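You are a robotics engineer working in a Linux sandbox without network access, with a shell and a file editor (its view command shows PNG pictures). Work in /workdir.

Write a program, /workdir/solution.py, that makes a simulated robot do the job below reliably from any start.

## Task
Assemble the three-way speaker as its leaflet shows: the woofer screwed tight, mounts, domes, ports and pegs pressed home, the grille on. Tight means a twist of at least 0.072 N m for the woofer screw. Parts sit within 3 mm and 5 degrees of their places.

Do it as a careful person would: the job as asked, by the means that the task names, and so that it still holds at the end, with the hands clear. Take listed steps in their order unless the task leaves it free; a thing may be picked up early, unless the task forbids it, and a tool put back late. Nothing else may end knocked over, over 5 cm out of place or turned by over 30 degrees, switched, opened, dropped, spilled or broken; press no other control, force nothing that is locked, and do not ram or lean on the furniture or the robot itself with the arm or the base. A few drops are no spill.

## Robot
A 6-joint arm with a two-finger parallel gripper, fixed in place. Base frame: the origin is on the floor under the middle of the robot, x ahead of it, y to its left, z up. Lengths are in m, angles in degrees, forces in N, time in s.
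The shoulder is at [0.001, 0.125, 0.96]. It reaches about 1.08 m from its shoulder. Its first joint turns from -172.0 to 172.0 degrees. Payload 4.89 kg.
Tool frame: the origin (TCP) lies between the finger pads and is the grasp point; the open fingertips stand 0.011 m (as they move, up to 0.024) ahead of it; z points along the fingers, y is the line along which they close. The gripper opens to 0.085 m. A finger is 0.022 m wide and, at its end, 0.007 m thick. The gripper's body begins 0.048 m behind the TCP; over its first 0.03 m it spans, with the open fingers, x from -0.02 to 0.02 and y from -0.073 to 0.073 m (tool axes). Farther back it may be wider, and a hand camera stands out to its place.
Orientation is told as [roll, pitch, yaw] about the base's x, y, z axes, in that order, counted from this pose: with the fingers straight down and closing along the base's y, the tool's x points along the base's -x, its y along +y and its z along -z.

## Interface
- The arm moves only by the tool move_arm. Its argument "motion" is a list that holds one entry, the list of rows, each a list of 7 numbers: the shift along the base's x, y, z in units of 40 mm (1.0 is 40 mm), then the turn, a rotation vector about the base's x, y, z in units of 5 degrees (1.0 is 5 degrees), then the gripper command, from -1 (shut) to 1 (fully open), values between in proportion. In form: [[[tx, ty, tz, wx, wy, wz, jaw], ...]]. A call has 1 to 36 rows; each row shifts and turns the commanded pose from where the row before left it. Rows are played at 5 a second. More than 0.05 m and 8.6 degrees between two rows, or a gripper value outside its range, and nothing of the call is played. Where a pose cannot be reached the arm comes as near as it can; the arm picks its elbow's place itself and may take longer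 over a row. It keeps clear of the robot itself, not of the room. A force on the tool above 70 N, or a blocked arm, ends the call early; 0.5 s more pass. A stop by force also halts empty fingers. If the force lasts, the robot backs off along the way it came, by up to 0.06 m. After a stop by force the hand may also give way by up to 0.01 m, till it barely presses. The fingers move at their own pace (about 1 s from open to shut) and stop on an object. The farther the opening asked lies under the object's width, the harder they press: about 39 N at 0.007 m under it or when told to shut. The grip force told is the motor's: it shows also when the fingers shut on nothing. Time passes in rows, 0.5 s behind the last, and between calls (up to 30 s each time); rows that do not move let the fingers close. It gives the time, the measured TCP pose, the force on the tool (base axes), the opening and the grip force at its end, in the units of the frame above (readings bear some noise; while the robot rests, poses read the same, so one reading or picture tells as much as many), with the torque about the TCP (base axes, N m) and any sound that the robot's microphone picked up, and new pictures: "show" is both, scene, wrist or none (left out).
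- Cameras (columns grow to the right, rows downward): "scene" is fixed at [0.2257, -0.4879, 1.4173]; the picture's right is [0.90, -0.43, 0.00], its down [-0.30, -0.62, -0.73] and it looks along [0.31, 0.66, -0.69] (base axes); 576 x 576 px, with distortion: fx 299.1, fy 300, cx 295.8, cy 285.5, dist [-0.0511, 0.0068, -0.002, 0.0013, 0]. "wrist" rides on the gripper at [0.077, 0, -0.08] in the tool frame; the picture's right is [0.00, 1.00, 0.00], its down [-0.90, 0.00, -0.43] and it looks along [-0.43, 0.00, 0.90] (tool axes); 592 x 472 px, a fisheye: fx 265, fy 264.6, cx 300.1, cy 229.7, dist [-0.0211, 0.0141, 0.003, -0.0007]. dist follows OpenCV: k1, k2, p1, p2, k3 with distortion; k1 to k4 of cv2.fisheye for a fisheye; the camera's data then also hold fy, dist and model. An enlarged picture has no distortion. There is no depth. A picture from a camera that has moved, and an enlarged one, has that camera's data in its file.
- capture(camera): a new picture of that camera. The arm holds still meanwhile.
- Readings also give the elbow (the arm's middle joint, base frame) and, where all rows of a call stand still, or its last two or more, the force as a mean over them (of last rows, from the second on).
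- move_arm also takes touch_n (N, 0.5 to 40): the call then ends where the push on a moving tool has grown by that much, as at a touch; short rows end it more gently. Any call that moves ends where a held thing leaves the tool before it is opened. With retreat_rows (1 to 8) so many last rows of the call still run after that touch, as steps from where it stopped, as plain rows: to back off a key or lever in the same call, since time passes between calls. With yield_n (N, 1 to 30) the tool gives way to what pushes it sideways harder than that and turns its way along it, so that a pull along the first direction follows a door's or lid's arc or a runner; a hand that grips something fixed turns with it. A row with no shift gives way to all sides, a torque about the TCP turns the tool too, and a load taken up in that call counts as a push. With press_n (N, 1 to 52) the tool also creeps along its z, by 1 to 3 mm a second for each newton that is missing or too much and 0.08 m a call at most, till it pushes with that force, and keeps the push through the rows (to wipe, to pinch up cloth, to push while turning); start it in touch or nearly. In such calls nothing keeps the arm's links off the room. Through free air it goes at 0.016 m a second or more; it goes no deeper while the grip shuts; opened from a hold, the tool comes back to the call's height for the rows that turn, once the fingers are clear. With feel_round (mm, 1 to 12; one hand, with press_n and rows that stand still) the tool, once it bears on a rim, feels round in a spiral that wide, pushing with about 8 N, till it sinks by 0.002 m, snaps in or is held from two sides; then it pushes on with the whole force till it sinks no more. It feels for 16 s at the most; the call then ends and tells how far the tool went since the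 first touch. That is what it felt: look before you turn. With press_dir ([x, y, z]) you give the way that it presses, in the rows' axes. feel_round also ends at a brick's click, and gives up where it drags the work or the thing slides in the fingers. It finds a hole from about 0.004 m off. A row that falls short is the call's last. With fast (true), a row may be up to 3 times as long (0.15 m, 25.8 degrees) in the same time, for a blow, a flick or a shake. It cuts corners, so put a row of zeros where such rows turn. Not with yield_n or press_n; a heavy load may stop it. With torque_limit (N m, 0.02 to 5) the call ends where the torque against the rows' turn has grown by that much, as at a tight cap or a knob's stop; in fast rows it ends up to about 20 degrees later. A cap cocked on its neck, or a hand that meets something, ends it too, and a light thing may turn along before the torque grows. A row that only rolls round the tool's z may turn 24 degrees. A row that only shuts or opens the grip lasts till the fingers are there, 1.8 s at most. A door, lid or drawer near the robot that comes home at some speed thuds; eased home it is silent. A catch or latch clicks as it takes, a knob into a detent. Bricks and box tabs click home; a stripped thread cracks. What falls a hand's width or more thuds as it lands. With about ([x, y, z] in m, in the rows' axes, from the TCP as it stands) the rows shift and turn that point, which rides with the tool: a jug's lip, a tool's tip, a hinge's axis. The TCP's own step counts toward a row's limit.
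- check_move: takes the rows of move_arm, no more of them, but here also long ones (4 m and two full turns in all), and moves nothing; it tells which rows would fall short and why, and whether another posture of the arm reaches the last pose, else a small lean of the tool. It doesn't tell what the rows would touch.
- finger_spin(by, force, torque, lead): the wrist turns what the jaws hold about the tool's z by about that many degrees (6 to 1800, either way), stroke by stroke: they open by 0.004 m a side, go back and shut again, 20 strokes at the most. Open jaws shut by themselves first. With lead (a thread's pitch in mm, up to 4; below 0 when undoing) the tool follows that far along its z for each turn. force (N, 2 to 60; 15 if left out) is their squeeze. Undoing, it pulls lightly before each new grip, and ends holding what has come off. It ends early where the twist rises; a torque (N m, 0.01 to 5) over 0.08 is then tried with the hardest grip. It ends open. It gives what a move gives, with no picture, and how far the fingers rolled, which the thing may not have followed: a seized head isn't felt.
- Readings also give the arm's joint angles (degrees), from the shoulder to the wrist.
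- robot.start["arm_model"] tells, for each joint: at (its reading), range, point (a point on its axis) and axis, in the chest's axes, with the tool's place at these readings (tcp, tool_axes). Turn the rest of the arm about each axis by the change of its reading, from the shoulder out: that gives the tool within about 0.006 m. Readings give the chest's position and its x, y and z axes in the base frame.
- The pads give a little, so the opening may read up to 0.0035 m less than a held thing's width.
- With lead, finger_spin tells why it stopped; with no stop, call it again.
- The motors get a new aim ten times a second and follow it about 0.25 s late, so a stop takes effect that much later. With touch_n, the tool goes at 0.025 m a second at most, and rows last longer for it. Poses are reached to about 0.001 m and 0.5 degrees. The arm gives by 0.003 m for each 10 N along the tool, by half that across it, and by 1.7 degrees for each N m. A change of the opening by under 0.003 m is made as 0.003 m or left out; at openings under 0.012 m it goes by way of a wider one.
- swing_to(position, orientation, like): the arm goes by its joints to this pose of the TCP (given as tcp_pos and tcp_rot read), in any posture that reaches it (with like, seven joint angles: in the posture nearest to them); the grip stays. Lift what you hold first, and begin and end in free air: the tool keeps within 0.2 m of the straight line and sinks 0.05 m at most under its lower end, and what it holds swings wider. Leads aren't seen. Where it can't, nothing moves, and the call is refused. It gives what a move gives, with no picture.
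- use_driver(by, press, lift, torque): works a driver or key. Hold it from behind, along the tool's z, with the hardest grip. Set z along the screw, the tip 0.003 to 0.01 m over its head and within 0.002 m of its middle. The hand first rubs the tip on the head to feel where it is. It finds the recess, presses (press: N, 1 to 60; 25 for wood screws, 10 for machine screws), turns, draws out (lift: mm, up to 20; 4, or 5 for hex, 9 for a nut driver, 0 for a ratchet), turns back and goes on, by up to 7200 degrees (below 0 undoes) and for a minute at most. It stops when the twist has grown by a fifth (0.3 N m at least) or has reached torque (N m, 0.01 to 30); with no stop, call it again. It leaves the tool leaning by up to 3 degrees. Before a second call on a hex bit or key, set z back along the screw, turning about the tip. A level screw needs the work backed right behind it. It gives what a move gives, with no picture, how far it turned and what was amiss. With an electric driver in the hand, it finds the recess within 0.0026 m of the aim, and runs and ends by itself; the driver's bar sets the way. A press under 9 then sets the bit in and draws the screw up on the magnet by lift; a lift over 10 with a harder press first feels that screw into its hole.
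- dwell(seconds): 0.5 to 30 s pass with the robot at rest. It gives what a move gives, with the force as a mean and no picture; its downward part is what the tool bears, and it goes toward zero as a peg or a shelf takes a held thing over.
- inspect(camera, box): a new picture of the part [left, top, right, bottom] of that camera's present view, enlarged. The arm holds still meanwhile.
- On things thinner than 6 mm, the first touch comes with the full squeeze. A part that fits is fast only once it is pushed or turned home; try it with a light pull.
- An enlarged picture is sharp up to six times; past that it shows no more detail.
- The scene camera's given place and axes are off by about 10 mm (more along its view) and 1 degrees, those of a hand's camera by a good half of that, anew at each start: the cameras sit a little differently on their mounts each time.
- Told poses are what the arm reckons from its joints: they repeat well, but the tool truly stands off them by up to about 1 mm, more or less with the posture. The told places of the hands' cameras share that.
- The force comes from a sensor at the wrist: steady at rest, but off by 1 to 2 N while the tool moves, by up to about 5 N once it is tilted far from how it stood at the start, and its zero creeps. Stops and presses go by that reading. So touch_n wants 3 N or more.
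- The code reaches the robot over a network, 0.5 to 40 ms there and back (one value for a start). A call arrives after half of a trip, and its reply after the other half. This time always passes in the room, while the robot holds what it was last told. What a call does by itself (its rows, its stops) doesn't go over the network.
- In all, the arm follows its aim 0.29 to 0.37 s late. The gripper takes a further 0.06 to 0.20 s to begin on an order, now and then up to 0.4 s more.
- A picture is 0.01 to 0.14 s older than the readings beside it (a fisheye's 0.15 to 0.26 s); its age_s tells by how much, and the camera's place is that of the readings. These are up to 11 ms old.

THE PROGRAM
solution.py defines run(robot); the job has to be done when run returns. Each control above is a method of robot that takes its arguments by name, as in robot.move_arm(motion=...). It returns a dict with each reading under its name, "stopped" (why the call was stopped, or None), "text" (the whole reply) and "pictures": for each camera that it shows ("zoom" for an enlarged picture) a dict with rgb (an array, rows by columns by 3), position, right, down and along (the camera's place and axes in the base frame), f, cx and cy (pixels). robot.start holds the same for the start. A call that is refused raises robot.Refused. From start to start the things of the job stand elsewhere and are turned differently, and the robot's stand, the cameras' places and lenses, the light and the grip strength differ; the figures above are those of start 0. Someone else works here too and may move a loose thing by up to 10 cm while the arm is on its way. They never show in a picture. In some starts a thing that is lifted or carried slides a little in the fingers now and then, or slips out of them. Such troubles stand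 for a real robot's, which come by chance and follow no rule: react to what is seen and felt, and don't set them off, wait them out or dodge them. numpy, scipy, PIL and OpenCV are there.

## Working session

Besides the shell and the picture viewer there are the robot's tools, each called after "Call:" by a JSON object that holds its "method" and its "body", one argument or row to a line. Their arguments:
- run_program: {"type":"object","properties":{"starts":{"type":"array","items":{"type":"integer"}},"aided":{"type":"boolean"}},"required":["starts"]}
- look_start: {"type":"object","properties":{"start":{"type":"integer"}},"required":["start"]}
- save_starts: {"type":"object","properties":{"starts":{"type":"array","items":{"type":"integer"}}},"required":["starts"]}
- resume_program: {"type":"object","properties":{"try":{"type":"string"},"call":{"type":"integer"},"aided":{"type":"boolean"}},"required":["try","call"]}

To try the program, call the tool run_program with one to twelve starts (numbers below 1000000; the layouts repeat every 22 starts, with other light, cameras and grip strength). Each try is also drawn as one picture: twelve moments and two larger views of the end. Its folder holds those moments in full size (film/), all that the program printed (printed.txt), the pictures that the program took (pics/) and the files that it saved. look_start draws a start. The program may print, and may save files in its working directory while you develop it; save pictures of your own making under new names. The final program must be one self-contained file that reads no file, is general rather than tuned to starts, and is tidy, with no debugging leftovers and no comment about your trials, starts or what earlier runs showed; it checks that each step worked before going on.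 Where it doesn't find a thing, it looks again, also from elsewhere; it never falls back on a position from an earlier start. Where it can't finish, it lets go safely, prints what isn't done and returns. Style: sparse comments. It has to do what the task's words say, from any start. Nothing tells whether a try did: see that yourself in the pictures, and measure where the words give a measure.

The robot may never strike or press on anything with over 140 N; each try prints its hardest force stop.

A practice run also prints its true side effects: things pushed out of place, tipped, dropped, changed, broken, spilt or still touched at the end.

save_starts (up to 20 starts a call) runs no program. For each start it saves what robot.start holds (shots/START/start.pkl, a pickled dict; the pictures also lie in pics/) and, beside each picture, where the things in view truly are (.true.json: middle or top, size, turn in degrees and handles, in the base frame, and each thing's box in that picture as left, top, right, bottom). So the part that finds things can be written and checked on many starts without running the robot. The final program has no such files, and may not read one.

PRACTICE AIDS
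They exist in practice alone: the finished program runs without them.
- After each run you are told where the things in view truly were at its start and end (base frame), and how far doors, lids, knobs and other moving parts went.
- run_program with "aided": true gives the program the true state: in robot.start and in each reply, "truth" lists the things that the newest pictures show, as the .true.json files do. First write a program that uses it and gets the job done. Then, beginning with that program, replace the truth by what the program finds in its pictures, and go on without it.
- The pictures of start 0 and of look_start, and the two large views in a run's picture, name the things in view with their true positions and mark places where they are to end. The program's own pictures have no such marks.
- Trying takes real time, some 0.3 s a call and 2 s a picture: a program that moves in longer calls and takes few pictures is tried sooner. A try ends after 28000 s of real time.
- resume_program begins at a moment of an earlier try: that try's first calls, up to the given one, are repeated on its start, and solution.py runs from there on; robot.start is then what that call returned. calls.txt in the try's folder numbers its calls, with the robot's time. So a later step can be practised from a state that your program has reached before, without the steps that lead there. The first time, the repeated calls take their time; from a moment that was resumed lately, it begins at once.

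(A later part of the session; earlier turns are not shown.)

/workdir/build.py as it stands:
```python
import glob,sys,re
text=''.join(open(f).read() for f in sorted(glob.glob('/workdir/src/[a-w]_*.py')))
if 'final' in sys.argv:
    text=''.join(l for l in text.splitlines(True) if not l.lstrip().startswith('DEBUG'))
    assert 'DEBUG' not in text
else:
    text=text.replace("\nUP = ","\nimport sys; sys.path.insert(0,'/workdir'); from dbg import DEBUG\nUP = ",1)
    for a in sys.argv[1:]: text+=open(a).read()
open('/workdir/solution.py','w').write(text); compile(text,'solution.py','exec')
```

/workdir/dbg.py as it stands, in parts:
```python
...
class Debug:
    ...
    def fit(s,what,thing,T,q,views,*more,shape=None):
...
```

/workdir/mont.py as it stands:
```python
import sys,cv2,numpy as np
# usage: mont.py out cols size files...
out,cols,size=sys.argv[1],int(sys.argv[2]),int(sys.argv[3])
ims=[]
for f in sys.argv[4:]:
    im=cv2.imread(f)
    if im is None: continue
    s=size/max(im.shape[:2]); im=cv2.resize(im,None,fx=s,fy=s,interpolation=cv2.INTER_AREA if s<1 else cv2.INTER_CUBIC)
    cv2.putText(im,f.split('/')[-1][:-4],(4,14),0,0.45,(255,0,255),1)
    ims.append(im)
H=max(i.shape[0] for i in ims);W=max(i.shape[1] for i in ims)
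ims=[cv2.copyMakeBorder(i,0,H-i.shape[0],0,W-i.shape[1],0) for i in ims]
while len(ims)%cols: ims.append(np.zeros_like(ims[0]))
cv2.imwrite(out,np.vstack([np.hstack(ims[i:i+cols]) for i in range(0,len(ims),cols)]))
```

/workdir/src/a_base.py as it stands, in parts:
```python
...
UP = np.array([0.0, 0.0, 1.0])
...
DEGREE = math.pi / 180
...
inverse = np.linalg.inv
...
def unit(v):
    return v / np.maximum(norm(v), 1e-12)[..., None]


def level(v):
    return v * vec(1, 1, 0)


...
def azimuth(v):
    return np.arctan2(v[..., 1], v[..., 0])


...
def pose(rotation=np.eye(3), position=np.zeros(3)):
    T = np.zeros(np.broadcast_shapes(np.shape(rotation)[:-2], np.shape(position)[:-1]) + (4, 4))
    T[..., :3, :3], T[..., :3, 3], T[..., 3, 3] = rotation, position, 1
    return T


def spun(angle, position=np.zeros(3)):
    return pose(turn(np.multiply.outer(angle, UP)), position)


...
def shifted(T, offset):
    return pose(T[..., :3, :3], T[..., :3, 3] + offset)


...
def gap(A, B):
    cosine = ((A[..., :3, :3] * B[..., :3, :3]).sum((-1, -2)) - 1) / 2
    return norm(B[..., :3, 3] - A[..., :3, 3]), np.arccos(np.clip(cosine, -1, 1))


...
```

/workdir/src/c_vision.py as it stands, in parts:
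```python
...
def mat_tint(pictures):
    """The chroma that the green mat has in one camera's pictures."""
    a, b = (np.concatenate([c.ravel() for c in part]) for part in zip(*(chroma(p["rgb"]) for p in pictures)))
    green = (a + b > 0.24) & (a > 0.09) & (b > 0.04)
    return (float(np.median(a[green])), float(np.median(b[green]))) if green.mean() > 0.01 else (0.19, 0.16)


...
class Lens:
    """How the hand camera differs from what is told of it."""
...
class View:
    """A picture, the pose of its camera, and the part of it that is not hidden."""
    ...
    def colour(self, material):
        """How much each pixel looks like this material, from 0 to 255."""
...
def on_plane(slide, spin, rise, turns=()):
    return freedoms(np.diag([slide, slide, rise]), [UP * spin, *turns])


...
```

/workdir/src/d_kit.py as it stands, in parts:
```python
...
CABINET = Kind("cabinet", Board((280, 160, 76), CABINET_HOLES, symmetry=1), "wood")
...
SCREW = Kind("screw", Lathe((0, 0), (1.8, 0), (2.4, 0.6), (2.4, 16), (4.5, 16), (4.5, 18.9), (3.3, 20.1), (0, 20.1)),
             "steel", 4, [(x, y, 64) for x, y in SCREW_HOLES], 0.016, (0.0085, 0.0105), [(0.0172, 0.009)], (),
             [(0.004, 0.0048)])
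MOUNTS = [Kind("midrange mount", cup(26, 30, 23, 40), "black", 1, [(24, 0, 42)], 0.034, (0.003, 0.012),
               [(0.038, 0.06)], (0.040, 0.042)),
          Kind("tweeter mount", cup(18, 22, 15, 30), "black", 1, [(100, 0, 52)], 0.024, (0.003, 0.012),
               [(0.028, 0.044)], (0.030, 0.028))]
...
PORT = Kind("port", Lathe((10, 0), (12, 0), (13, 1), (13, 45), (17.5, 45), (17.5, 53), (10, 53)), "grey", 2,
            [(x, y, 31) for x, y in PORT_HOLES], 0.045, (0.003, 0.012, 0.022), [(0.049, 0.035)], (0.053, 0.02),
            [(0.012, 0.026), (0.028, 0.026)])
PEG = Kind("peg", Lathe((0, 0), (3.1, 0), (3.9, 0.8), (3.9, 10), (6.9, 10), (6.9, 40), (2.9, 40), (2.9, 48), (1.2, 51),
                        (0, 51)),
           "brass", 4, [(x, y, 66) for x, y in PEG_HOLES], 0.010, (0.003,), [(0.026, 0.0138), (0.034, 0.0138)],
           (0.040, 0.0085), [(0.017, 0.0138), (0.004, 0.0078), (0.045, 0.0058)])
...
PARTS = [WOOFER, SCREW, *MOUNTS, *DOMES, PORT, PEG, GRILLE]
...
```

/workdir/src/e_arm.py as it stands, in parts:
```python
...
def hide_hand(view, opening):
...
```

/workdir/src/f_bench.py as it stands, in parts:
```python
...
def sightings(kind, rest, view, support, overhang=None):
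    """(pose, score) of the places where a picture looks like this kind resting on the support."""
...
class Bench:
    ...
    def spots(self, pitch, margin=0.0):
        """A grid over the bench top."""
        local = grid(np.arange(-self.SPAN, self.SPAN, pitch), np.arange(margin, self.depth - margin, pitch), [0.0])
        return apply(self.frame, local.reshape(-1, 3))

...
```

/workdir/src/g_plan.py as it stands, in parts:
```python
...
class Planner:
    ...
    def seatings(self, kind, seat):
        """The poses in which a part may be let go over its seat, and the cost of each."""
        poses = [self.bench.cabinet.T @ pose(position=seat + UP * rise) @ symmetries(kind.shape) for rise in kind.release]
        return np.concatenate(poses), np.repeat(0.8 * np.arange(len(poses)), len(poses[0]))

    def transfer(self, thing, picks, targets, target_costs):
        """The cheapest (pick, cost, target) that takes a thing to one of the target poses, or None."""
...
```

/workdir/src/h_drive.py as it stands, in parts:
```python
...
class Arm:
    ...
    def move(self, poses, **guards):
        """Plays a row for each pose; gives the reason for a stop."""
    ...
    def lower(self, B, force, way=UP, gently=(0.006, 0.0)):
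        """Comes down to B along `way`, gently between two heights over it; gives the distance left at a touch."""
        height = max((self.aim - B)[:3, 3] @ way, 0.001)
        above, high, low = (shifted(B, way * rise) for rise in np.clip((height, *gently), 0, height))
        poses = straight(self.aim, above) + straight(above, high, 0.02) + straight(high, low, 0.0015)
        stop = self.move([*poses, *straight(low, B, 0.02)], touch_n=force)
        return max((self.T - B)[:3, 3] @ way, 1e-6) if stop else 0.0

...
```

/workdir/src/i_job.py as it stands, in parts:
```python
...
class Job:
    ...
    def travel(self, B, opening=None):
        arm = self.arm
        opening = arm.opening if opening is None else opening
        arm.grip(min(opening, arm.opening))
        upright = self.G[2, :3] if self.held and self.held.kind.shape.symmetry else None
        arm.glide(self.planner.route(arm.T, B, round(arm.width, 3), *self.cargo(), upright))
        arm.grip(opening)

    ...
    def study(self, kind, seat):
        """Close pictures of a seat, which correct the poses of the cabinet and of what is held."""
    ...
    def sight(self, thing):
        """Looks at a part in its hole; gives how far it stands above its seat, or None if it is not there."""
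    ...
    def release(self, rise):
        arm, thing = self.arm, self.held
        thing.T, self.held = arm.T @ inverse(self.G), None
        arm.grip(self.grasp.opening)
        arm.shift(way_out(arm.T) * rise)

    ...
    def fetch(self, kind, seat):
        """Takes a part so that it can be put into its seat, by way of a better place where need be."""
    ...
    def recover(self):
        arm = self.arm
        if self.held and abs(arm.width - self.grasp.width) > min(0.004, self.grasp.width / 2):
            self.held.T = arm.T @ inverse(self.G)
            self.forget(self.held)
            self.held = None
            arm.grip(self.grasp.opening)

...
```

View /workdir/v/a.png

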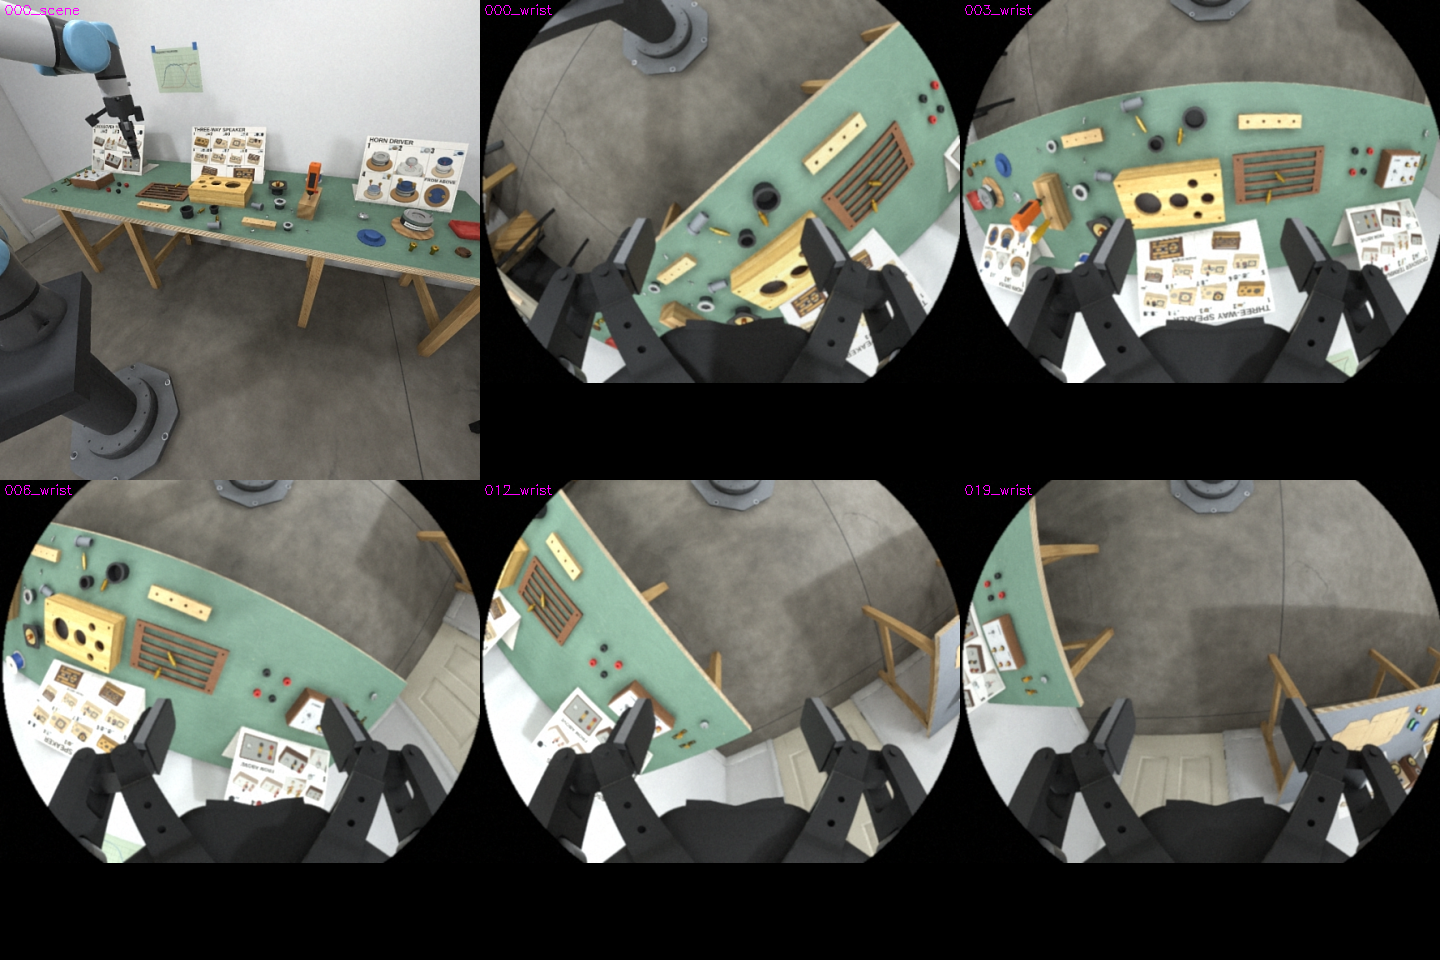

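```bash
cd /workdir && cat > t48.py <<'E'
from lib import *
import json
from PIL import Image
def pic(p):
    d=json.load(open(p+'.json')); d['rgb']=np.array(Image.open(p+'.png').convert('RGB')); return d
run=sys.argv[1]
for n in sys.argv[2:]:
    p=pic(f'runs/{run}/pics/{n}_wrist')
    lens=Lens(mat_tint([p])); v=View(p,lens); hide_hand(v,.085)
    print(n,lens.tint)
    found=[]
    for height in np.arange(0.6,0.9,0.03):
        found+=[(T,s) for T,s in sightings(CABINET,0,v,lambda spots:np.full(spots.shape[:-1],height))]
    for T,s in sorted(found,key=second,reverse=True)[:8]:
        r=[fit(CABINET.shape,T@spun(h),[v],on_plane(.01,.05,.02)) for h in (0,math.pi)]
        print(T[:3,3],round(azimuth(T[:3,0])/DEGREE),round(float(s),2),[(x[0][:3,3],round(float(x[1]),2)) for x in r])
    cv2.imwrite(f'v/w{n}.png',np.hstack([v.rgb[...,::-1],cv2.cvtColor(v.colour('wood'),cv2.COLOR_GRAY2BGR)]))
E
python3 t48.py 031_start45 003 006; cat runs/031_start45/pics/003_wrist.json
```

```text
003 (0.21858596801757812, 0.12377071380615234)
[0.7156 0.4315 0.78  ] -43 0.52 [(array([0.7144, 0.4302, 0.7995]), 0.27), (array([0.7088, 0.4257, 0.7955]), 0.35)]
[0.6669 0.4509 0.81  ] 137 0.51 [(array([0.6733, 0.4542, 0.8005]), 0.25), (array([0.6744, 0.4543, 0.7991]), 0.24)]
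[0.7272 0.4472 0.72  ] 137 0.47 [(array([0.7476, 0.4704, 0.7241]), 0.58), (array([0.7465, 0.4693, 0.725 ]), 0.38)]
[0.7154 0.4483 0.75  ] 143 0.43 [(array([0.7468, 0.4701, 0.7252]), 0.56), (array([0.7455, 0.4689, 0.7267]), 0.37)]
[1.1646 0.1388 0.6   ] 37 0.43 [(array([1.159 , 0.1403, 0.6041]), 0.3), (array([1.1593, 0.1413, 0.6035]), 0.21)]
[1.2551 0.1061 0.69  ] 155 0.41 [(array([1.2567, 0.1052, 0.6789]), 0.26), (array([1.2514, 0.1122, 0.6754]), 0.22)]
[0.6393 0.4466 0.84  ] -37 0.41 [(array([0.6418, 0.4509, 0.848 ]), 0.19), (array([0.6577, 0.4324, 0.855 ]), 0.2)]
[0.5109 0.673  0.66  ] 137 0.41 [(array([0.5104, 0.678 , 0.6527]), 0.45), (array([0.5098, 0.6783, 0.6534]), 0.47)]
006 (0.21737384796142578, 0.12185454368591309)
[0.6379 0.4657 0.81  ] -43 0.5 [(array([0.622 , 0.481 , 0.8102]), 0.25), (array([0.6358, 0.4681, 0.81  ]), 0.25)]
[0.6612 0.47   0.78  ] 137 0.46 [(array([0.6544, 0.4523, 0.8093]), 0.32), (array([0.6596, 0.4462, 0.8108]), 0.28)]
[0.5076 0.6768 0.66  ] 137 0.44 [(array([0.5086, 0.6778, 0.6549]), 0.49), (array([0.5086, 0.6781, 0.6548]), 0.48)]
[0.6121 0.4658 0.84  ] -37 0.41 [(array([0.6182, 0.4611, 0.8513]), 0.28), (array([0.617 , 0.4646, 0.8502]), 0.25)]
[0.7004 0.4674 0.72  ] 137 0.4 [(array([0.7386, 0.4705, 0.7322]), 0.57), (array([0.7094, 0.4979, 0.7312]), 0.3)]
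[0.49   0.6701 0.69  ] 137 0.39 [(array([0.5009, 0.6763, 0.6652]), 0.38), (array([0.4978, 0.6764, 0.6689]), 0.38)]
[0.6788 0.4607 0.75  ] 137 0.36 [(array([0.6899, 0.467 , 0.7942]), 0.31), (array([0.6821, 0.4889, 0.7782]), 0.28)]
[0.7668 0.5421 0.6   ] -137 0.35 [(array([0.767 , 0.5468, 0.6014]), 0.29), (array([0.767 , 0.5472, 0.6047]), 0.25)]
{"position": [0.4553, 0.3366, 1.2603], "right": [-0.6477, 0.7619, -0.0007], "down": [0.664, 0.565, 0.4897], "along": [0.3736, 0.3167, -0.8718], "f": 265.0, "cx": 300.1, "cy": 229.7, "fy": 264.6, "dist": [-0.0211, 0.0141, 0.003, -0.0007], "model": "fisheye", "age_s": 0.167}
```

View /workdir/v/w003.png

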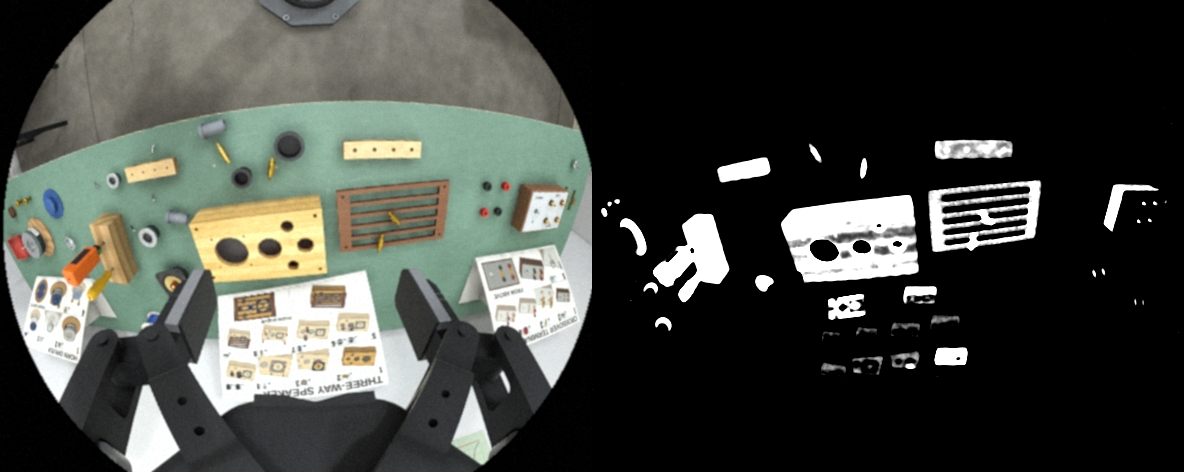

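```bash
cd /workdir && grep -n "=====" runs/031_start45/log.txt | awk '{printf "%s %s %s %s; ", $1,$4,$5,$6}' | cut -c1-1200; echo; grep -n "70 N\|force on the tool" runs/031_start45/log.txt | cut -c1-250 | head; ./lg 031_start45 330 3000 | grep -n "insert\|grip \|plan" | cut -c1-150 | head -70
```

```text
85: ===== woofer seated; 98: ===== screw 1; 108: ===== screw 2; 135: ===== screw 3; 177: ===== screw 4; 194: ===== screw 1; 217: ===== screw 2; 239: ===== screw 3; 261: ===== screw 4; 283:1033.8 midrange mount home; 301:1073.8 tweeter mount home; 315:1105.6 midrange dome home; 329:1140.3 tweeter dome home; 352:1197.5 port 1 home; 366:1241.2 port 2 home; 407:1341.7 peg 1 home; 428:1407.9 peg 2 home; 441:1448.3 peg 3 home; 463:1513.6 peg 4 home; 

460:1512.4  1570    move {'press_n': 48, 'press_dir': [0, 0, -1]} | stopped in row 6: the force on the tool passed its limit at 70 N (the readings are from after the stop) | snap F [-0.9, 0.2, 1.8] err [ 0.49  0.69 -5.75]
1:335.3 grip woofer width 0.0199 miss [0.39 -0.21 0.31] left 0 air 44.63
4:346.2 insert woofer left 0 of 43.5 off [0.08 0.09 -0.41] [0.2, -0.2, -4.2]
8:348.7 plan screw direct True cost 2.11/3.84 grasp 1.10 w 9/20 lean 52>30 r 0.71>0.81 z 791.6
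10:364.1 grip screw width 0.0087 miss [-0.12 -0.08 -0.01] left 0 air 0.4981
12:376.2 insert screw left 0 of 7.5 off [0.34 -0.35 -0.27] [-0.1, 0.2, -0.4]
15:378.6 plan screw direct False cost 0.50/3.71 grasp 0.25 w 9/20 lean 0>0 r 0.87>0.73 z 722.4
17:391.6 grip screw width 0.0087 miss [0. 0.06 0.2 ] left 1.66 air 0.1982
18:402.1 plan screw direct True cost 1.93/3.40 grasp 1.10 w 9/20 lean 52>30 r 0.73>0.83 z 791.2
20:411.8 grip screw width 0.0087 miss [0.4 -0.1 -0.26] left 0 air 1.812
22:422.9 insert screw left 3.799 of 7.5 off [-0.28 -0.34 3.8 ] [0.2, 1.2, 0.4]
24:428.7 insert screw left 7.735 of 7.5 off [0.43 0.13 7.73] [0.1, 2.1, 0.4]
26:434.5 insert screw left 7.932 of 7.5 off [0.27 0.54 7.93] [-0.2, 1.9, 0.5]
28:441.0 insert screw left 0 of 7.5 off [0.35 -0.72 0.42] [-0.2, 0.8, 0.5]
31:443.5 plan screw direct False cost 0.35/4.55 grasp 0.25 w 9/20 lean 0>0 r 0.81>0.73 z 722.4
33:455.1 grip screw width 0.0091 miss [0.24 0.34 0.2 ] left 1.531 air 0.1981
34:467.4 plan screw direct True cost 2.31/4.23 grasp 1.10 w 9/20 lean 60>23 r 0.73>0.90 z 793.6
36:477.1 grip screw width 0.0087 miss [0.17 -0.27 0.1 ] left 0 air 1.904
38:487.9 insert screw left 0 of 5.5 off [-0.38 -0.09 0.29] [-0.3, -0.4, 0.1]
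40:494.0 insert screw left 0 of 5.5 off [0.23 0.28 0.02] [0.1, 0.4, -0.2]
42:499.8 insert screw left 5.718 of 5.5 off [0.91 -0.66 5.72] [-0.5, 0.3, 0.1]
44:505.9 insert screw left 0 of 5.5 off [-0.67 0.4 -0.22] [-0.8, -0.1, -1.3]
46:511.8 insert screw left 5.62 of 5.5 off [0.8 -0.2 5.62] [0.1, 0.9, 0.2]
48:517.8 insert screw left 0 of 5.5 off [-0.73 0.08 0.16] [0.4, 0.3, -0.2]
49:530.9 plan screw direct True cost 2.59/3.60 grasp 1.10 w 9/20 lean 67>15 r 0.74>0.90 z 791.6
51:539.6 grip screw width 0.0087 miss [-0.23 -0.51 0.5 ] left 0 air 1.908
53:550.1 insert screw left 8.01 of 7.5 off [0.11 0.43 8.01] [-0.2, -0.4, 0.6]
55:556.4 insert screw left 0 of 7.5 off [-0.13 0.12 0.21] [0.2, 0.0, -0.1]
58:558.9 plan screw direct False cost 2.71/5.25 grasp 1.89 w 21/32 lean 22>23 r 0.93>0.73 z 722.4
60:571.6 grip screw width 0.0044 miss [-0.64 0.14 0.22] left 0 air 0.5844
61:586.1 plan screw direct True cost 2.68/3.67 grasp 1.10 w 9/20 lean 60>23 r 0.73>0.88 z 791.5
63:596.7 plan screw direct True cost 1.44/3.01 grasp 0.50 w 9/20 lean 60>23 r 0.74>0.88 z 791.5
65:604.7 grip screw width 0.0087 miss [-0.04 -0.24 -0.35] left 2.031 air -0.1468
67:615.6 insert screw left 0 of 7.5 off [-0.18 0.6 -0.38] [0.3, -0.3, 0.1]
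90:1033.8 plan midrange mount direct True cost 0.39/0.88 grasp 0.25 w 60/71 lean 0>0 r 0.62>0.83 z 764.0
92:1046.1 grip midrange mount width 0.0593 miss [0.24 0.14 -0.2 ] left 0 air 36.93
94:1054.5 insert midrange mount left 28.17 of 31 off [-0.13 0.19 28.17] [-0.2, 0.9, -1.5]
96:1061.5 insert midrange mount left 0 of 31 off [-0.24 -0.3 -0.28] [-0.2, 1.3, -1.0]
100:1073.8 plan tweeter mount direct True cost 0.48/0.92 grasp 0.40 w 44/55 lean 0>0 r 0.70>0.82 z 774.2
102:1085.4 grip tweeter mount width 0.0441 miss [-0.44 -0.37 -0.42] left 0 air 26.28
104:1094.0 insert tweeter mount left 0 of 21 off [0.12 -0.14 0.11] [0.6, 2.1, -1.4]
108:1105.6 plan midrange dome direct True cost 0.35/0.84 grasp 0.25 w 56/67 lean 8>8 r 0.92>0.83 z 778.1
110:1118.3 grip midrange dome width 0.0557 miss [0.02 0.18 -0.32] left 0 air 27.98
112:1127.6 insert midrange dome left 0 of 23 off [0.68 -0.07 0.1 ] [-0.1, 0.5, -3.3]
116:1140.3 plan tweeter dome direct True cost 0.31/0.65 grasp 0.25 w 40/51 lean 0>0 r 0.82>0.82 z 788.0
118:1152.5 grip tweeter dome width 0 miss [0.15 -0. -0.31] left 0 air 18.48
119:1155.5 plan tweeter dome direct True cost 0.26/0.60 grasp 0.25 w 40/51 lean 0>0 r 0.82>0.82 z 788.0
121:1161.9 plan tweeter dome direct True cost 0.33/0.68 grasp 0.25 w 40/51 lean 0>0 r 0.88>0.82 z 788.0
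123:1174.6 grip tweeter dome width 0.0395 miss [0.16 -0.44 -0.21] left 0 air 18.48
125:1185.7 insert tweeter dome left 0 of 13 off [0. -0.14 -0.47] [-0.4, 1.2, -2.8]
129:1197.5 plan port direct True cost 0.90/2.36 grasp 0.16 w 35/46 lean 39>45 r 0.60>0.78 z 762.0
131:1216.2 grip port width 0.0348 miss [0.14 -0.28 -0.17] left 0 air 4.075
133:1227.3 insert port left 0 of 33 off [-0.03 0.04 -0.57] [2.4, -1.9, -0.4]
137:1241.2 plan port direct True cost 0.75/2.41 grasp 0.16 w 35/46 lean 32>53 r 0.84>0.87 z 762.1
139:1252.7 grip port width 0.0348 miss [-0.19 -0.02 0.25] left 0 air 5.257
141:1263.3 insert port left 30.7 of 33 off [0.64 -1.06 30.7 ] [0.1, -1.7, -0.8]
143:1269.5 insert port left 31.51 of 33 off [0.81 -0.85 31.51] [-0.1, -1.1, -0.3]
145:1275.9 insert port left 31.27 of 33 off [0.52 -0.24 31.27] [-0.3, -1.6, -1.2]
147:1282.0 insert port left 32.48 of 33 off [-1.16 0.84 32.48] [-0.6, -1.3, 0.2]
149:1288.4 insert port left 31.01 of 33 off [0.53 -0.83 31.01] [-0.9, -1.2, -1.0]
151:1294.4 insert port left 32.39 of 33 off [-0.94 0.88 32.39] [-0.7, -0.9, -0.6]
152:1307.7 plan port direct True cost 0.58/2.14 grasp 0.16 w 35/46 lean 39>45 r 0.68>0.87 z 762.5
154:1316.3 grip port width 0.0344 miss [0.05 -0.32 -0.33] left 0 air 5.39
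156:1328.2 insert port left 0 of 33 off [0.28 -0.32 -0.04] [-1.0, -0.4, -1.8]
161:1345.8 plan peg direct False cost 1.27/2.70 grasp 0.55 w 14/25 lean 0>0 r 0.80>0.67 z 727.0
163:1360.2 grip peg width 0.0141 miss [-0.52 -0.66 0.14] left 0 air 15.12
164:1371.0 plan peg direct True cost 1.48/2.00 grasp 0.50 w 14/25 lean 53>38 r 0.67>0.75 z 788.3
166:1374.9 plan peg direct True cost 1.38/1.89 grasp 0.50 w 14/25 lean 53>38 r 0.66>0.75 z 788.3
168:1382.5 grip peg width 0.0137 miss [-0.24 0.01 0.32] left 0 air 2.247
170:1392.9 insert peg left 3.051 of 7 off [0.03 -0.11 3.05] [-0.6, -0.6, -3.8]
174:1407.9 plan peg direct True cost 2.12/2.66 grasp 1.10 w 14/25 lean 53>38 r 0.68>0.81 z 788.1
```

```bash
cd /workdir && W=200 ./lg 031_start45 1241 1345 | cut -c1-160; grep "touch_n': 12" runs/031_start45/log.txt | cut -c1-200 | sed -n 1,12p
```

```text
1241.2 ===== port 2 home
1241.2 plan port direct True cost 0.75/2.41 grasp 0.16 w 35/46 lean 32>53 r 0.84>0.87 z 762.1
1246.8 #103 examine port q 0.81 d [0.21 -0.26 -0. ] rot [0. 0. 0.22]
1252.7 grip port width 0.0348 miss [-0.19 -0.02 0.25] left 0 air 5.257
1259.8 #104 regauge port q 0.97 d [0.8 -0.52 -0.08] rot [0.48 0.23 -0. ]
1263.3 insert port left 30.7 of 33 off [0.64 -1.06 30.7 ] [0.1, -1.7, -0.8]
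1266.2 #106 regauge port q 0.94 d [0.1 -0.05 0.15] rot [0.22 0.12 -0. ]
1269.5 insert port left 31.51 of 33 off [0.81 -0.85 31.51] [-0.1, -1.1, -0.3]
1272.4 #108 regauge port q 0.92 d [-0.13 0.13 0.09] rot [-0. 0.07 -0. ]
1275.9 insert port left 31.27 of 33 off [0.52 -0.24 31.27] [-0.3, -1.6, -1.2]
1278.7 #110 regauge port q 0.93 d [-0.25 0.21 0.15] rot [-0.02 -0.06 -0. ]
1282.0 insert port left 32.48 of 33 off [-1.16 0.84 32.48] [-0.6, -1.3, 0.2]
1284.9 #112 regauge port q 0.93 d [-0.2 0.13 0.11] rot [0.05 0.04 -0. ]
1288.4 insert port left 31.01 of 33 off [0.53 -0.83 31.01] [-0.9, -1.2, -1.0]
1291.2 #114 regauge port q 0.93 d [-0.08 0.04 0. ] rot [-0.06 -0.15 0. ]
1294.4 insert port left 32.39 of 33 off [-0.94 0.88 32.39] [-0.7, -0.9, -0.6]
1307.7 plan port direct True cost 0.58/2.14 grasp 0.16 w 35/46 lean 39>45 r 0.68>0.87 z 762.5
1310.6 #116 examine port q 0.74 d [-0.69 2.18 -0. ] rot [0. -0. -0.57]
1316.3 grip port width 0.0344 miss [0.05 -0.32 -0.33] left 0 air 5.39
1324.0 #117 regauge port q 0.85 d [1.35 -0.93 -0. ] rot [-0.23 -0.77 0.01]
1328.2 insert port left 0 of 33 off [0.28 -0.32 -0.04] [-1.0, -0.4, -1.8]
1330.5 #120 sight port q 0.97 d [0. -0.14 -1.34] rot [0.14 0.28 -0. ] [0.04 0.14 0.66]
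1339.7 push True 0.0207 [-6.8, -3.1, 34.9]
1341.7 ===== peg 1 home
1054.5  1165    move {'touch_n': 12} | stopped in row 11: touch |  F [-0.2, 0.9, -1.5] err [-0.13  0.19 28.17]
1263.3  1349    move {'touch_n': 12} | stopped in row 11: touch |  F [0.1, -1.7, -0.8] err [ 0.64 -1.06 30.7 ]
1269.5  1356    move {'touch_n': 12} | stopped in row 11: touch |  F [-0.1, -1.1, -0.3] err [ 0.81 -0.85 31.51]
1275.9  1362    move {'touch_n': 12} | stopped in row 11: touch |  F [-0.3, -1.6, -1.2] err [ 0.01  0.24 31.27]
1282.0  1368    move {'touch_n': 12} | stopped in row 11: touch |  F [-0.6, -1.3, 0.2] err [-0.65  0.36 32.48]
1288.4  1375    move {'touch_n': 12} | stopped in row 11: touch |  F [-0.9, -1.2, -1.0] err [-0.42  0.05 31.01]
1294.4  1381    move {'touch_n': 12} | stopped in row 10: touch |  F [-0.7, -0.9, -0.6] err [ 0.01 -0.   32.39]
```

```bash
cd /workdir && ./lg 031_start45 1385 1700 | cut -c1-150
```

```text
1389.6 #126 regauge peg q 0.81 d [-0.01 0.26 0.33] rot [2.59 -1.92 0.02]
1392.9 insert peg left 3.051 of 7 off [0.03 -0.11 3.05] [-0.6, -0.6, -3.8]
1395.4 #129 sight peg q 0.9 d [0.32 0.25 4.53] rot [-1.35 0.8 0. ] [-0.21 0.28 6.54]
1405.6 push True 0.0072 [-6.7, -2.7, 35.1]
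1407.9 ===== peg 2 home
1407.9 plan peg direct True cost 2.12/2.66 grasp 1.10 w 14/25 lean 53>38 r 0.68>0.81 z 788.1
1417.1 #131 examine peg q 0.79 d [0.41 0.12 0. ] rot [0. 0. -0.1]
1422.7 grip peg width 0.0141 miss [0.03 -0.18 -0.31] left 0 air 3.037
1430.2 #132 regauge peg q 0.83 d [0.16 0.15 0.18] rot [-0.38 -0.95 0. ]
1433.6 insert peg left 0 of 7 off [-0.37 0.51 2.44] [-1.3, -1.3, 3.0]
1436.3 #135 sight peg q 0.83 d [0.28 0.05 3.5 ] rot [-0.12 0.32 -0. ] [-0.1 -0.09 5.51]
1445.9 push True 0.008 [-5.6, -0.7, 34.5]
1448.3 ===== peg 3 home
1448.3 plan peg direct False cost 0.43/2.26 grasp 0.25 w 14/25 lean 0>0 r 0.65>0.64 z 727.0
1455.1 #137 examine peg q 0.64 d [0.44 0.16 0. ] rot [0. 0. -0.12]
1460.8 grip peg width 0.0141 miss [-0.02 -0.19 0.09] left 0 air 2.963
1471.8 plan peg direct True cost 1.48/1.97 grasp 0.50 w 14/25 lean 53>38 r 0.64>0.94 z 788.0
1475.6 #138 examine peg q 0.61 d [2.43 2.21 -0. ] rot [0. 0. 0.03]
1481.3 grip peg width 0.0137 miss [0.33 0.26 -0.07] left 0 air 2.247
1488.8 #139 regauge peg q 0.81 d [0.16 0.02 0.29] rot [-0.25 -2.66 -0.03]
1492.1 insert peg left 0 of 7 off [-0.34 0.13 3.05] [-1.0, -0.6, 3.2]
1494.8 #142 sight peg q 0.78 d [0.76 0.12 5.12] rot [0.76 -1.9 0. ] [-0.87 -1.43 7.14]
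1503.9 push False 0.0108 [-0.5, -1.9, 34.3]
1506.1 #145 sight peg q 0.81 d [0.45 -0.47 -1.75] rot [-0.1 4.46 0. ] [-0.1 -0.01 5.4 ]
1512.4 push True 0.008 [-0.9, 0.2, 1.8]
1513.6 ===== peg 4 home
1517.3 #147 examine peg q 0.86 d [-1.34 1.39 -0.09] rot [-0.44 0.63 0.95]
1517.3 plan peg direct False cost 1.08/2.59 grasp 0.40 w 14/25 lean 1>8 r 0.85>0.64 z 727.0
1522.9 #148 examine peg q 0.78 d [0.13 -0.27 0.52] rot [-0.22 0.31 0.18]
1529.0 grip peg width 0.0137 miss [-0.17 -0.58 -0.21] left 0 air 14.23
1542.4 plan peg direct True cost 1.46/1.96 grasp 0.50 w 14/25 lean 53>38 r 0.64>0.89 z 788.6
1545.3 #149 examine peg q 0.6 d [0.37 0.42 -0. ] rot [0. 0. -0.8]
1550.9 grip peg width 0.0137 miss [-0.34 0.09 -0.11] left 0 air 2.247
1558.2 #150 regauge peg q 0.82 d [0.15 0.15 0.34] rot [0.43 -2.88 -0.02]
1561.6 insert peg left 0 of 7 off [0.18 0.01 3.44] [-0.1, -0.7, 3.6]
1564.5 #153 sight peg q 0.61 d [0.46 0.17 6.6 ] rot [-0.43 0.49 0. ] [-0.2 -0.15 8.6 ]
1575.0 push False 0.0076 [-0.1, -0.6, 36.3]
1577.5 #156 sight peg q 0.59 d [0.6 -0.12 3.91] rot [-1.35 4.91 -0. ] [0.47 1.45 12.64]
1582.4 #158 sight peg q 0.46 d [1.25 0.27 4.26] rot [-0.77 0.24 0. ] [-1.08 -0.88 12.87]
1590.2 #159 examine peg q 0.5 d [-11.24 4.67 -7.41] rot [-145.6 -19.3 72.17]
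1590.2 plan peg direct False cost 1.74/3.54 grasp 1.10 w 14/25 lean 22>60 r 0.75>0.64 z 727.0
1608.4 #160 examine peg q 0.14 d [-0.22 0.03 -0. ] rot [-0. 0. -0.]
1619.0 #161 examine peg q 0 d [0.03 -0.02 0. ] rot [-0. -0. 0.07]
1621.2 plan peg direct True cost 0.09/0.11 grasp 0.00 w 14/25 lean 8>8 r 0.89>0.89 z 788.8
1628.4 #162 examine peg q 0.36 d [0.38 0.9 -0. ] rot [0. 0. -0.]
1633.4 plan peg direct True cost 0.11/0.22 grasp 0.00 w 14/25 lean 8>8 r 0.71>0.89 z 788.8
1640.2 #163 examine peg q 0 d [0.03 -0. -0. ] rot [0. 0. 0.]
1644.0 plan peg direct True cost 1.54/1.63 grasp 0.55 w 14/25 lean 8>8 r 0.75>0.89 z 788.8
1650.2 #164 examine peg q 0.32 d [-0.25 -0.39 -0. ] rot [0. 0. 0.]
```

```bash
cd /workdir && R=runs/031_start45; python3 mont.py v/a.png 1 1100 $R/f150.jpg $R/f153.jpg $R/f156.jpg; grep -n "" $R/log.txt | sed -n '/^47[0-9]:/p;/^48[0-9]:/p' | cut -c1-220 | grep "move\|push"
```

```text
478:1575.0  1641 push False 0.0076 [-0.1, -0.6, 36.3]
```

View /workdir/v/a.png

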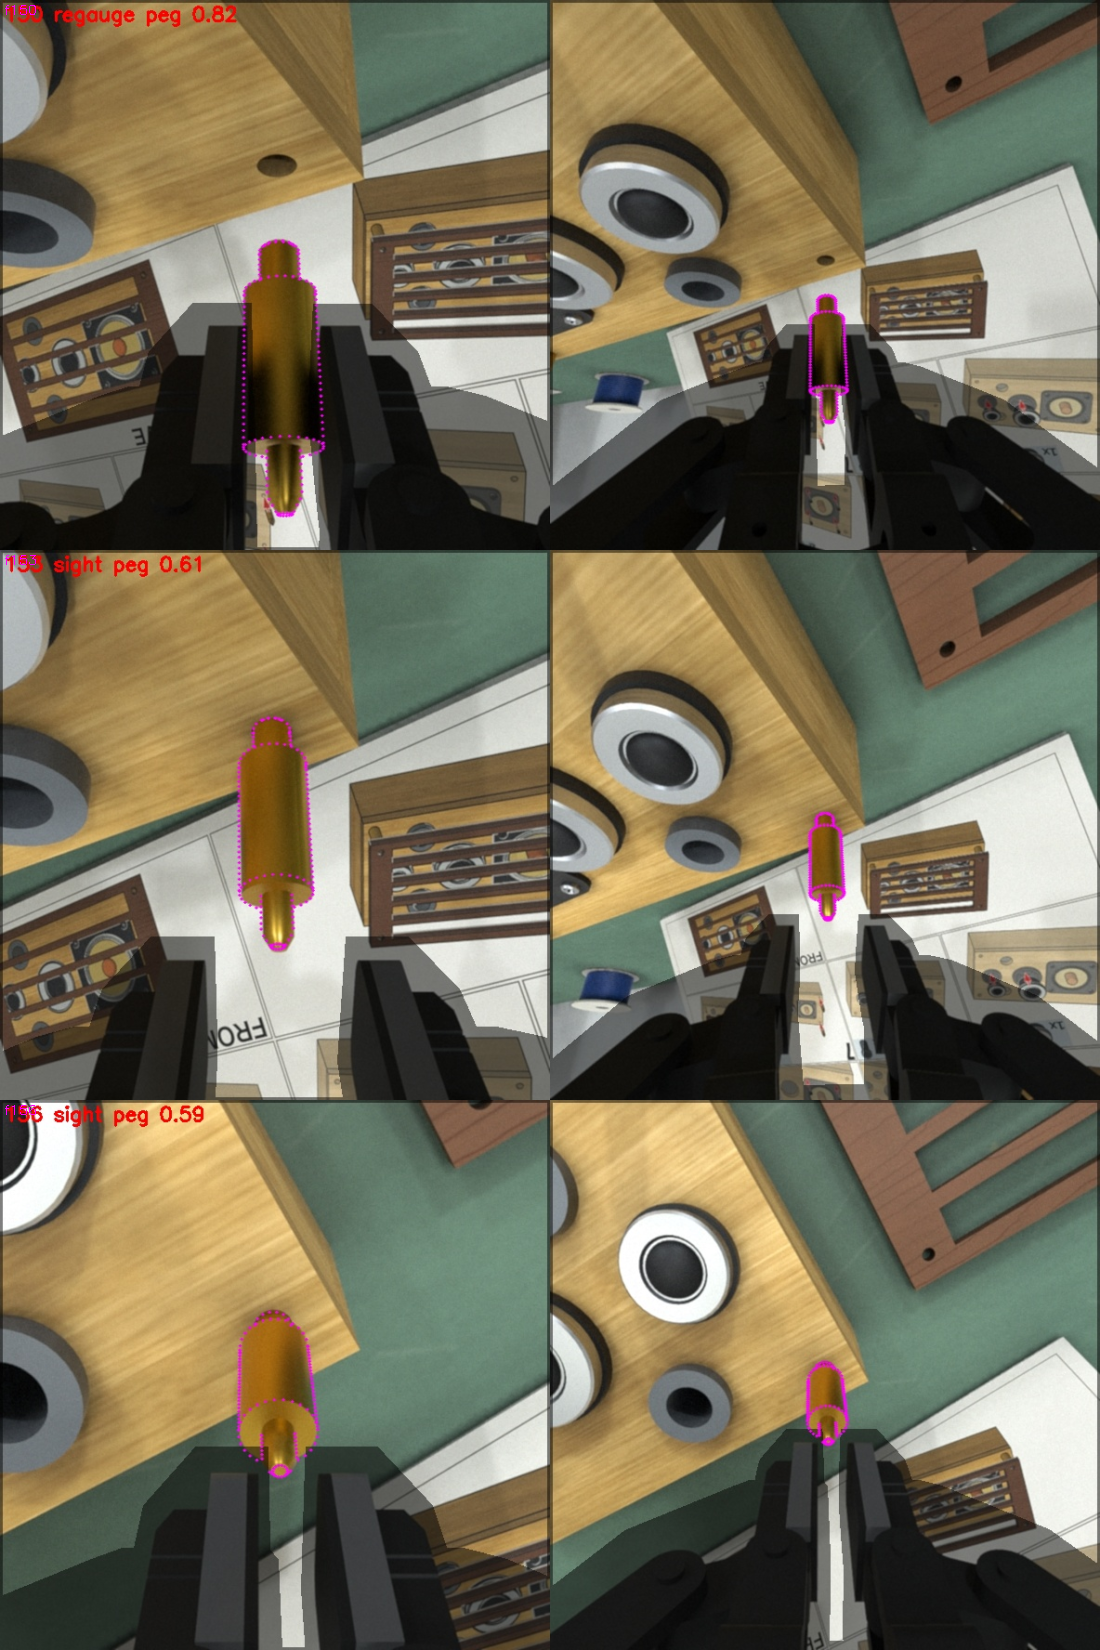

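```bash
cd /workdir && cat > x1.py <<'E'
seats={k:list(np.array(k.seats)/1000) for k in PARTS}
def trial(kind,n,offset,press,feel,ramp_=()):
    seat=seats[kind][n]
    try:
        job.fetch(kind,seat); thing=job.held
        plan=job.planner.transfer(thing,[(job.grasp,0,thing.T)],*job.planner.seatings(kind,seat))
        goal=inverse(bench.cabinet.T)@plan[2]; mouth=seat[2]+kind.travel-goal[2,3]
        tool=lambda rise: shifted(bench.cabinet.T@goal,UP*rise)@job.G
        job.travel(tool(mouth+0.018)); job.study(kind,seat)
        ray=unit(level(thing.centre-job.eye)); off=offset[0]*ray/1000+offset[1]*np.cross(UP,ray)/1000
        left=arm.lower(shifted(tool(0),off),5,gently=(mouth+0.003,mouth-0.008))
        def rep(w): DEBUG('XX',kind.name,w,'depth',(mouth-(arm.T-tool(0))[2,3])*1000,'xy',(arm.T-tool(0))[:2,3]*1000,'rot',gap(arm.T,tool(0))[1]/DEGREE,arm.reply['ft_force'],arm.reply.get('heard'),arm.width,'|',(arm.reply['stopped'] or '')[:300],{k:v for k,v in arm.reply.items() if k not in ('text','pictures','stopped','time','tcp_pos','tcp_rot','ft_force','moment','grip_width','grasp_force','joint angles','elbow','chest position','chest axes')})
        rep(f'lowered off {off*1000}')
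        if feel:
            arm.move([arm.aim]*5,press_n=press,press_dir=[0,0,-1],feel_round=feel); rep('felt')
        for f in ramp_:
            arm.move([arm.aim]*5,press_n=f,press_dir=[0,0,-1]); rep(f'press {f}')
            if 'snap' in str(arm.reply.get('heard')): break
        job.study(kind,seat)
        job.release(0.04); thing.seat=seat
        thing.T=bench.cabinet.T@pose(position=seat+UP*(0.0045 if kind is SCREW else 0.002))
        DEBUG('XX sight',job.sight(thing))
    except Trouble as e:
        DEBUG('XX trouble',e); job.recover()
trial(SCREW,0,(1.5,0),6,3)
trial(MOUNTS[0],0,(2.0,0),10,4)
trial(PORT,0,(-1.8,0.5),10,4)
trial(PEG,0,(0,0),0,0,(10,14,18,22,26,30))
trial(PEG,1,(1.6,0),24,3)
E
python3 resume.py 031_start45 22 : x1.py
```

```text
Traceback (most recent call last):
  File "/workdir/resume.py", line 7, in <module>
    state=pickle.load(open(f'{d}/state{nn:02d}.pkl','rb'))
                      ~~~~^^^^^^^^^^^^^^^^^^^^^^^^^^^^^^^
FileNotFoundError: [Errno 2] No such file or directory: '/workdir/runs/031_start45/state22.pkl'
```

```bash
cd /workdir && ls runs/031_start45/state* | tail -2; python3 resume.py 031_start45 19 : x1.py
```

```text
runs/031_start45/state18.pkl
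runs/031_start45/state19.pkl
['108 348.7 s move_arm', '109 348.7 s inspect'] 348.7
```

Call:
{"method": "resume_program", "body": {
  "try": "031_start45",
  "call": 109
}}

```text
start 45: the program ran to its end; ended at 557 s after 99 calls; force stops 0; side effects: none; picture: runs/032_start45/film.png
truly, at the start (base frame, m): three-way cabinet middle [0.752, 0.474, 0.758], turned 137.0 degrees; square woofer middle [1.019, 0.371, 0.753], turned 147.0 degrees; slatted grille middle [0.511, 0.683, 0.725], turned -41.0 degrees; midrange mount middle [0.548, 0.387, 0.74], turned 99.0 degrees; dome midrange middle [0.946, 0.244, 0.739], turned -128.0 degrees; tweeter mount middle [0.663, 0.355, 0.735], turned -49.0 degrees; dome tweeter middle [0.875, 0.086, 0.734], turned -113.0 degrees; bass port middle [0.619, 0.242, 0.736], turned 142.0 degrees; bass port middle [0.848, 0.285, 0.736], turned 117.0 degrees; grille peg middle [0.516, 0.68, 0.737], turned -155.0 degrees; grille peg middle [0.584, 0.705, 0.737], turned -146.0 degrees; grille peg middle [0.615, 0.392, 0.727], turned -149.0 degrees; grille peg middle [0.651, 0.291, 0.727], turned 68.0 degrees; peg block middle [0.424, 0.537, 0.73], turned -45.0 degrees
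truly, at the end (base frame, m): three-way cabinet middle [0.751, 0.473, 0.758], turned 138.0 degrees; square woofer middle [0.796, 0.432, 0.785], turned 137.0 degrees; slatted grille middle [0.511, 0.683, 0.725], turned -41.0 degrees; woofer screw middle [0.977, 0.188, 0.723], turned -41.0 degrees; woofer screw middle [0.85, 0.202, 0.723], turned -73.0 degrees; woofer screw middle [0.745, 0.429, 0.799], turned 162.0 degrees; midrange mount middle [0.733, 0.489, 0.783], turned 86.0 degrees; dome midrange middle [0.946, 0.244, 0.739], turned -128.0 degrees; tweeter mount middle [0.663, 0.355, 0.735], turned -49.0 degrees; dome tweeter middle [0.875, 0.086, 0.734], turned -113.0 degrees; bass port middle [0.668, 0.482, 0.779], turned 160.0 degrees; bass port middle [0.848, 0.285, 0.736], turned 117.0 degrees; grille peg middle [0.614, 0.51, 0.813], turned -87.0 degrees; grille peg middle [0.583, 0.706, 0.736], turned 148.0 degrees; grille peg middle [0.615, 0.392, 0.727], turned -149.0 degrees; grille peg middle [0.8, 0.34, 0.812], turned 153.0 degrees
```

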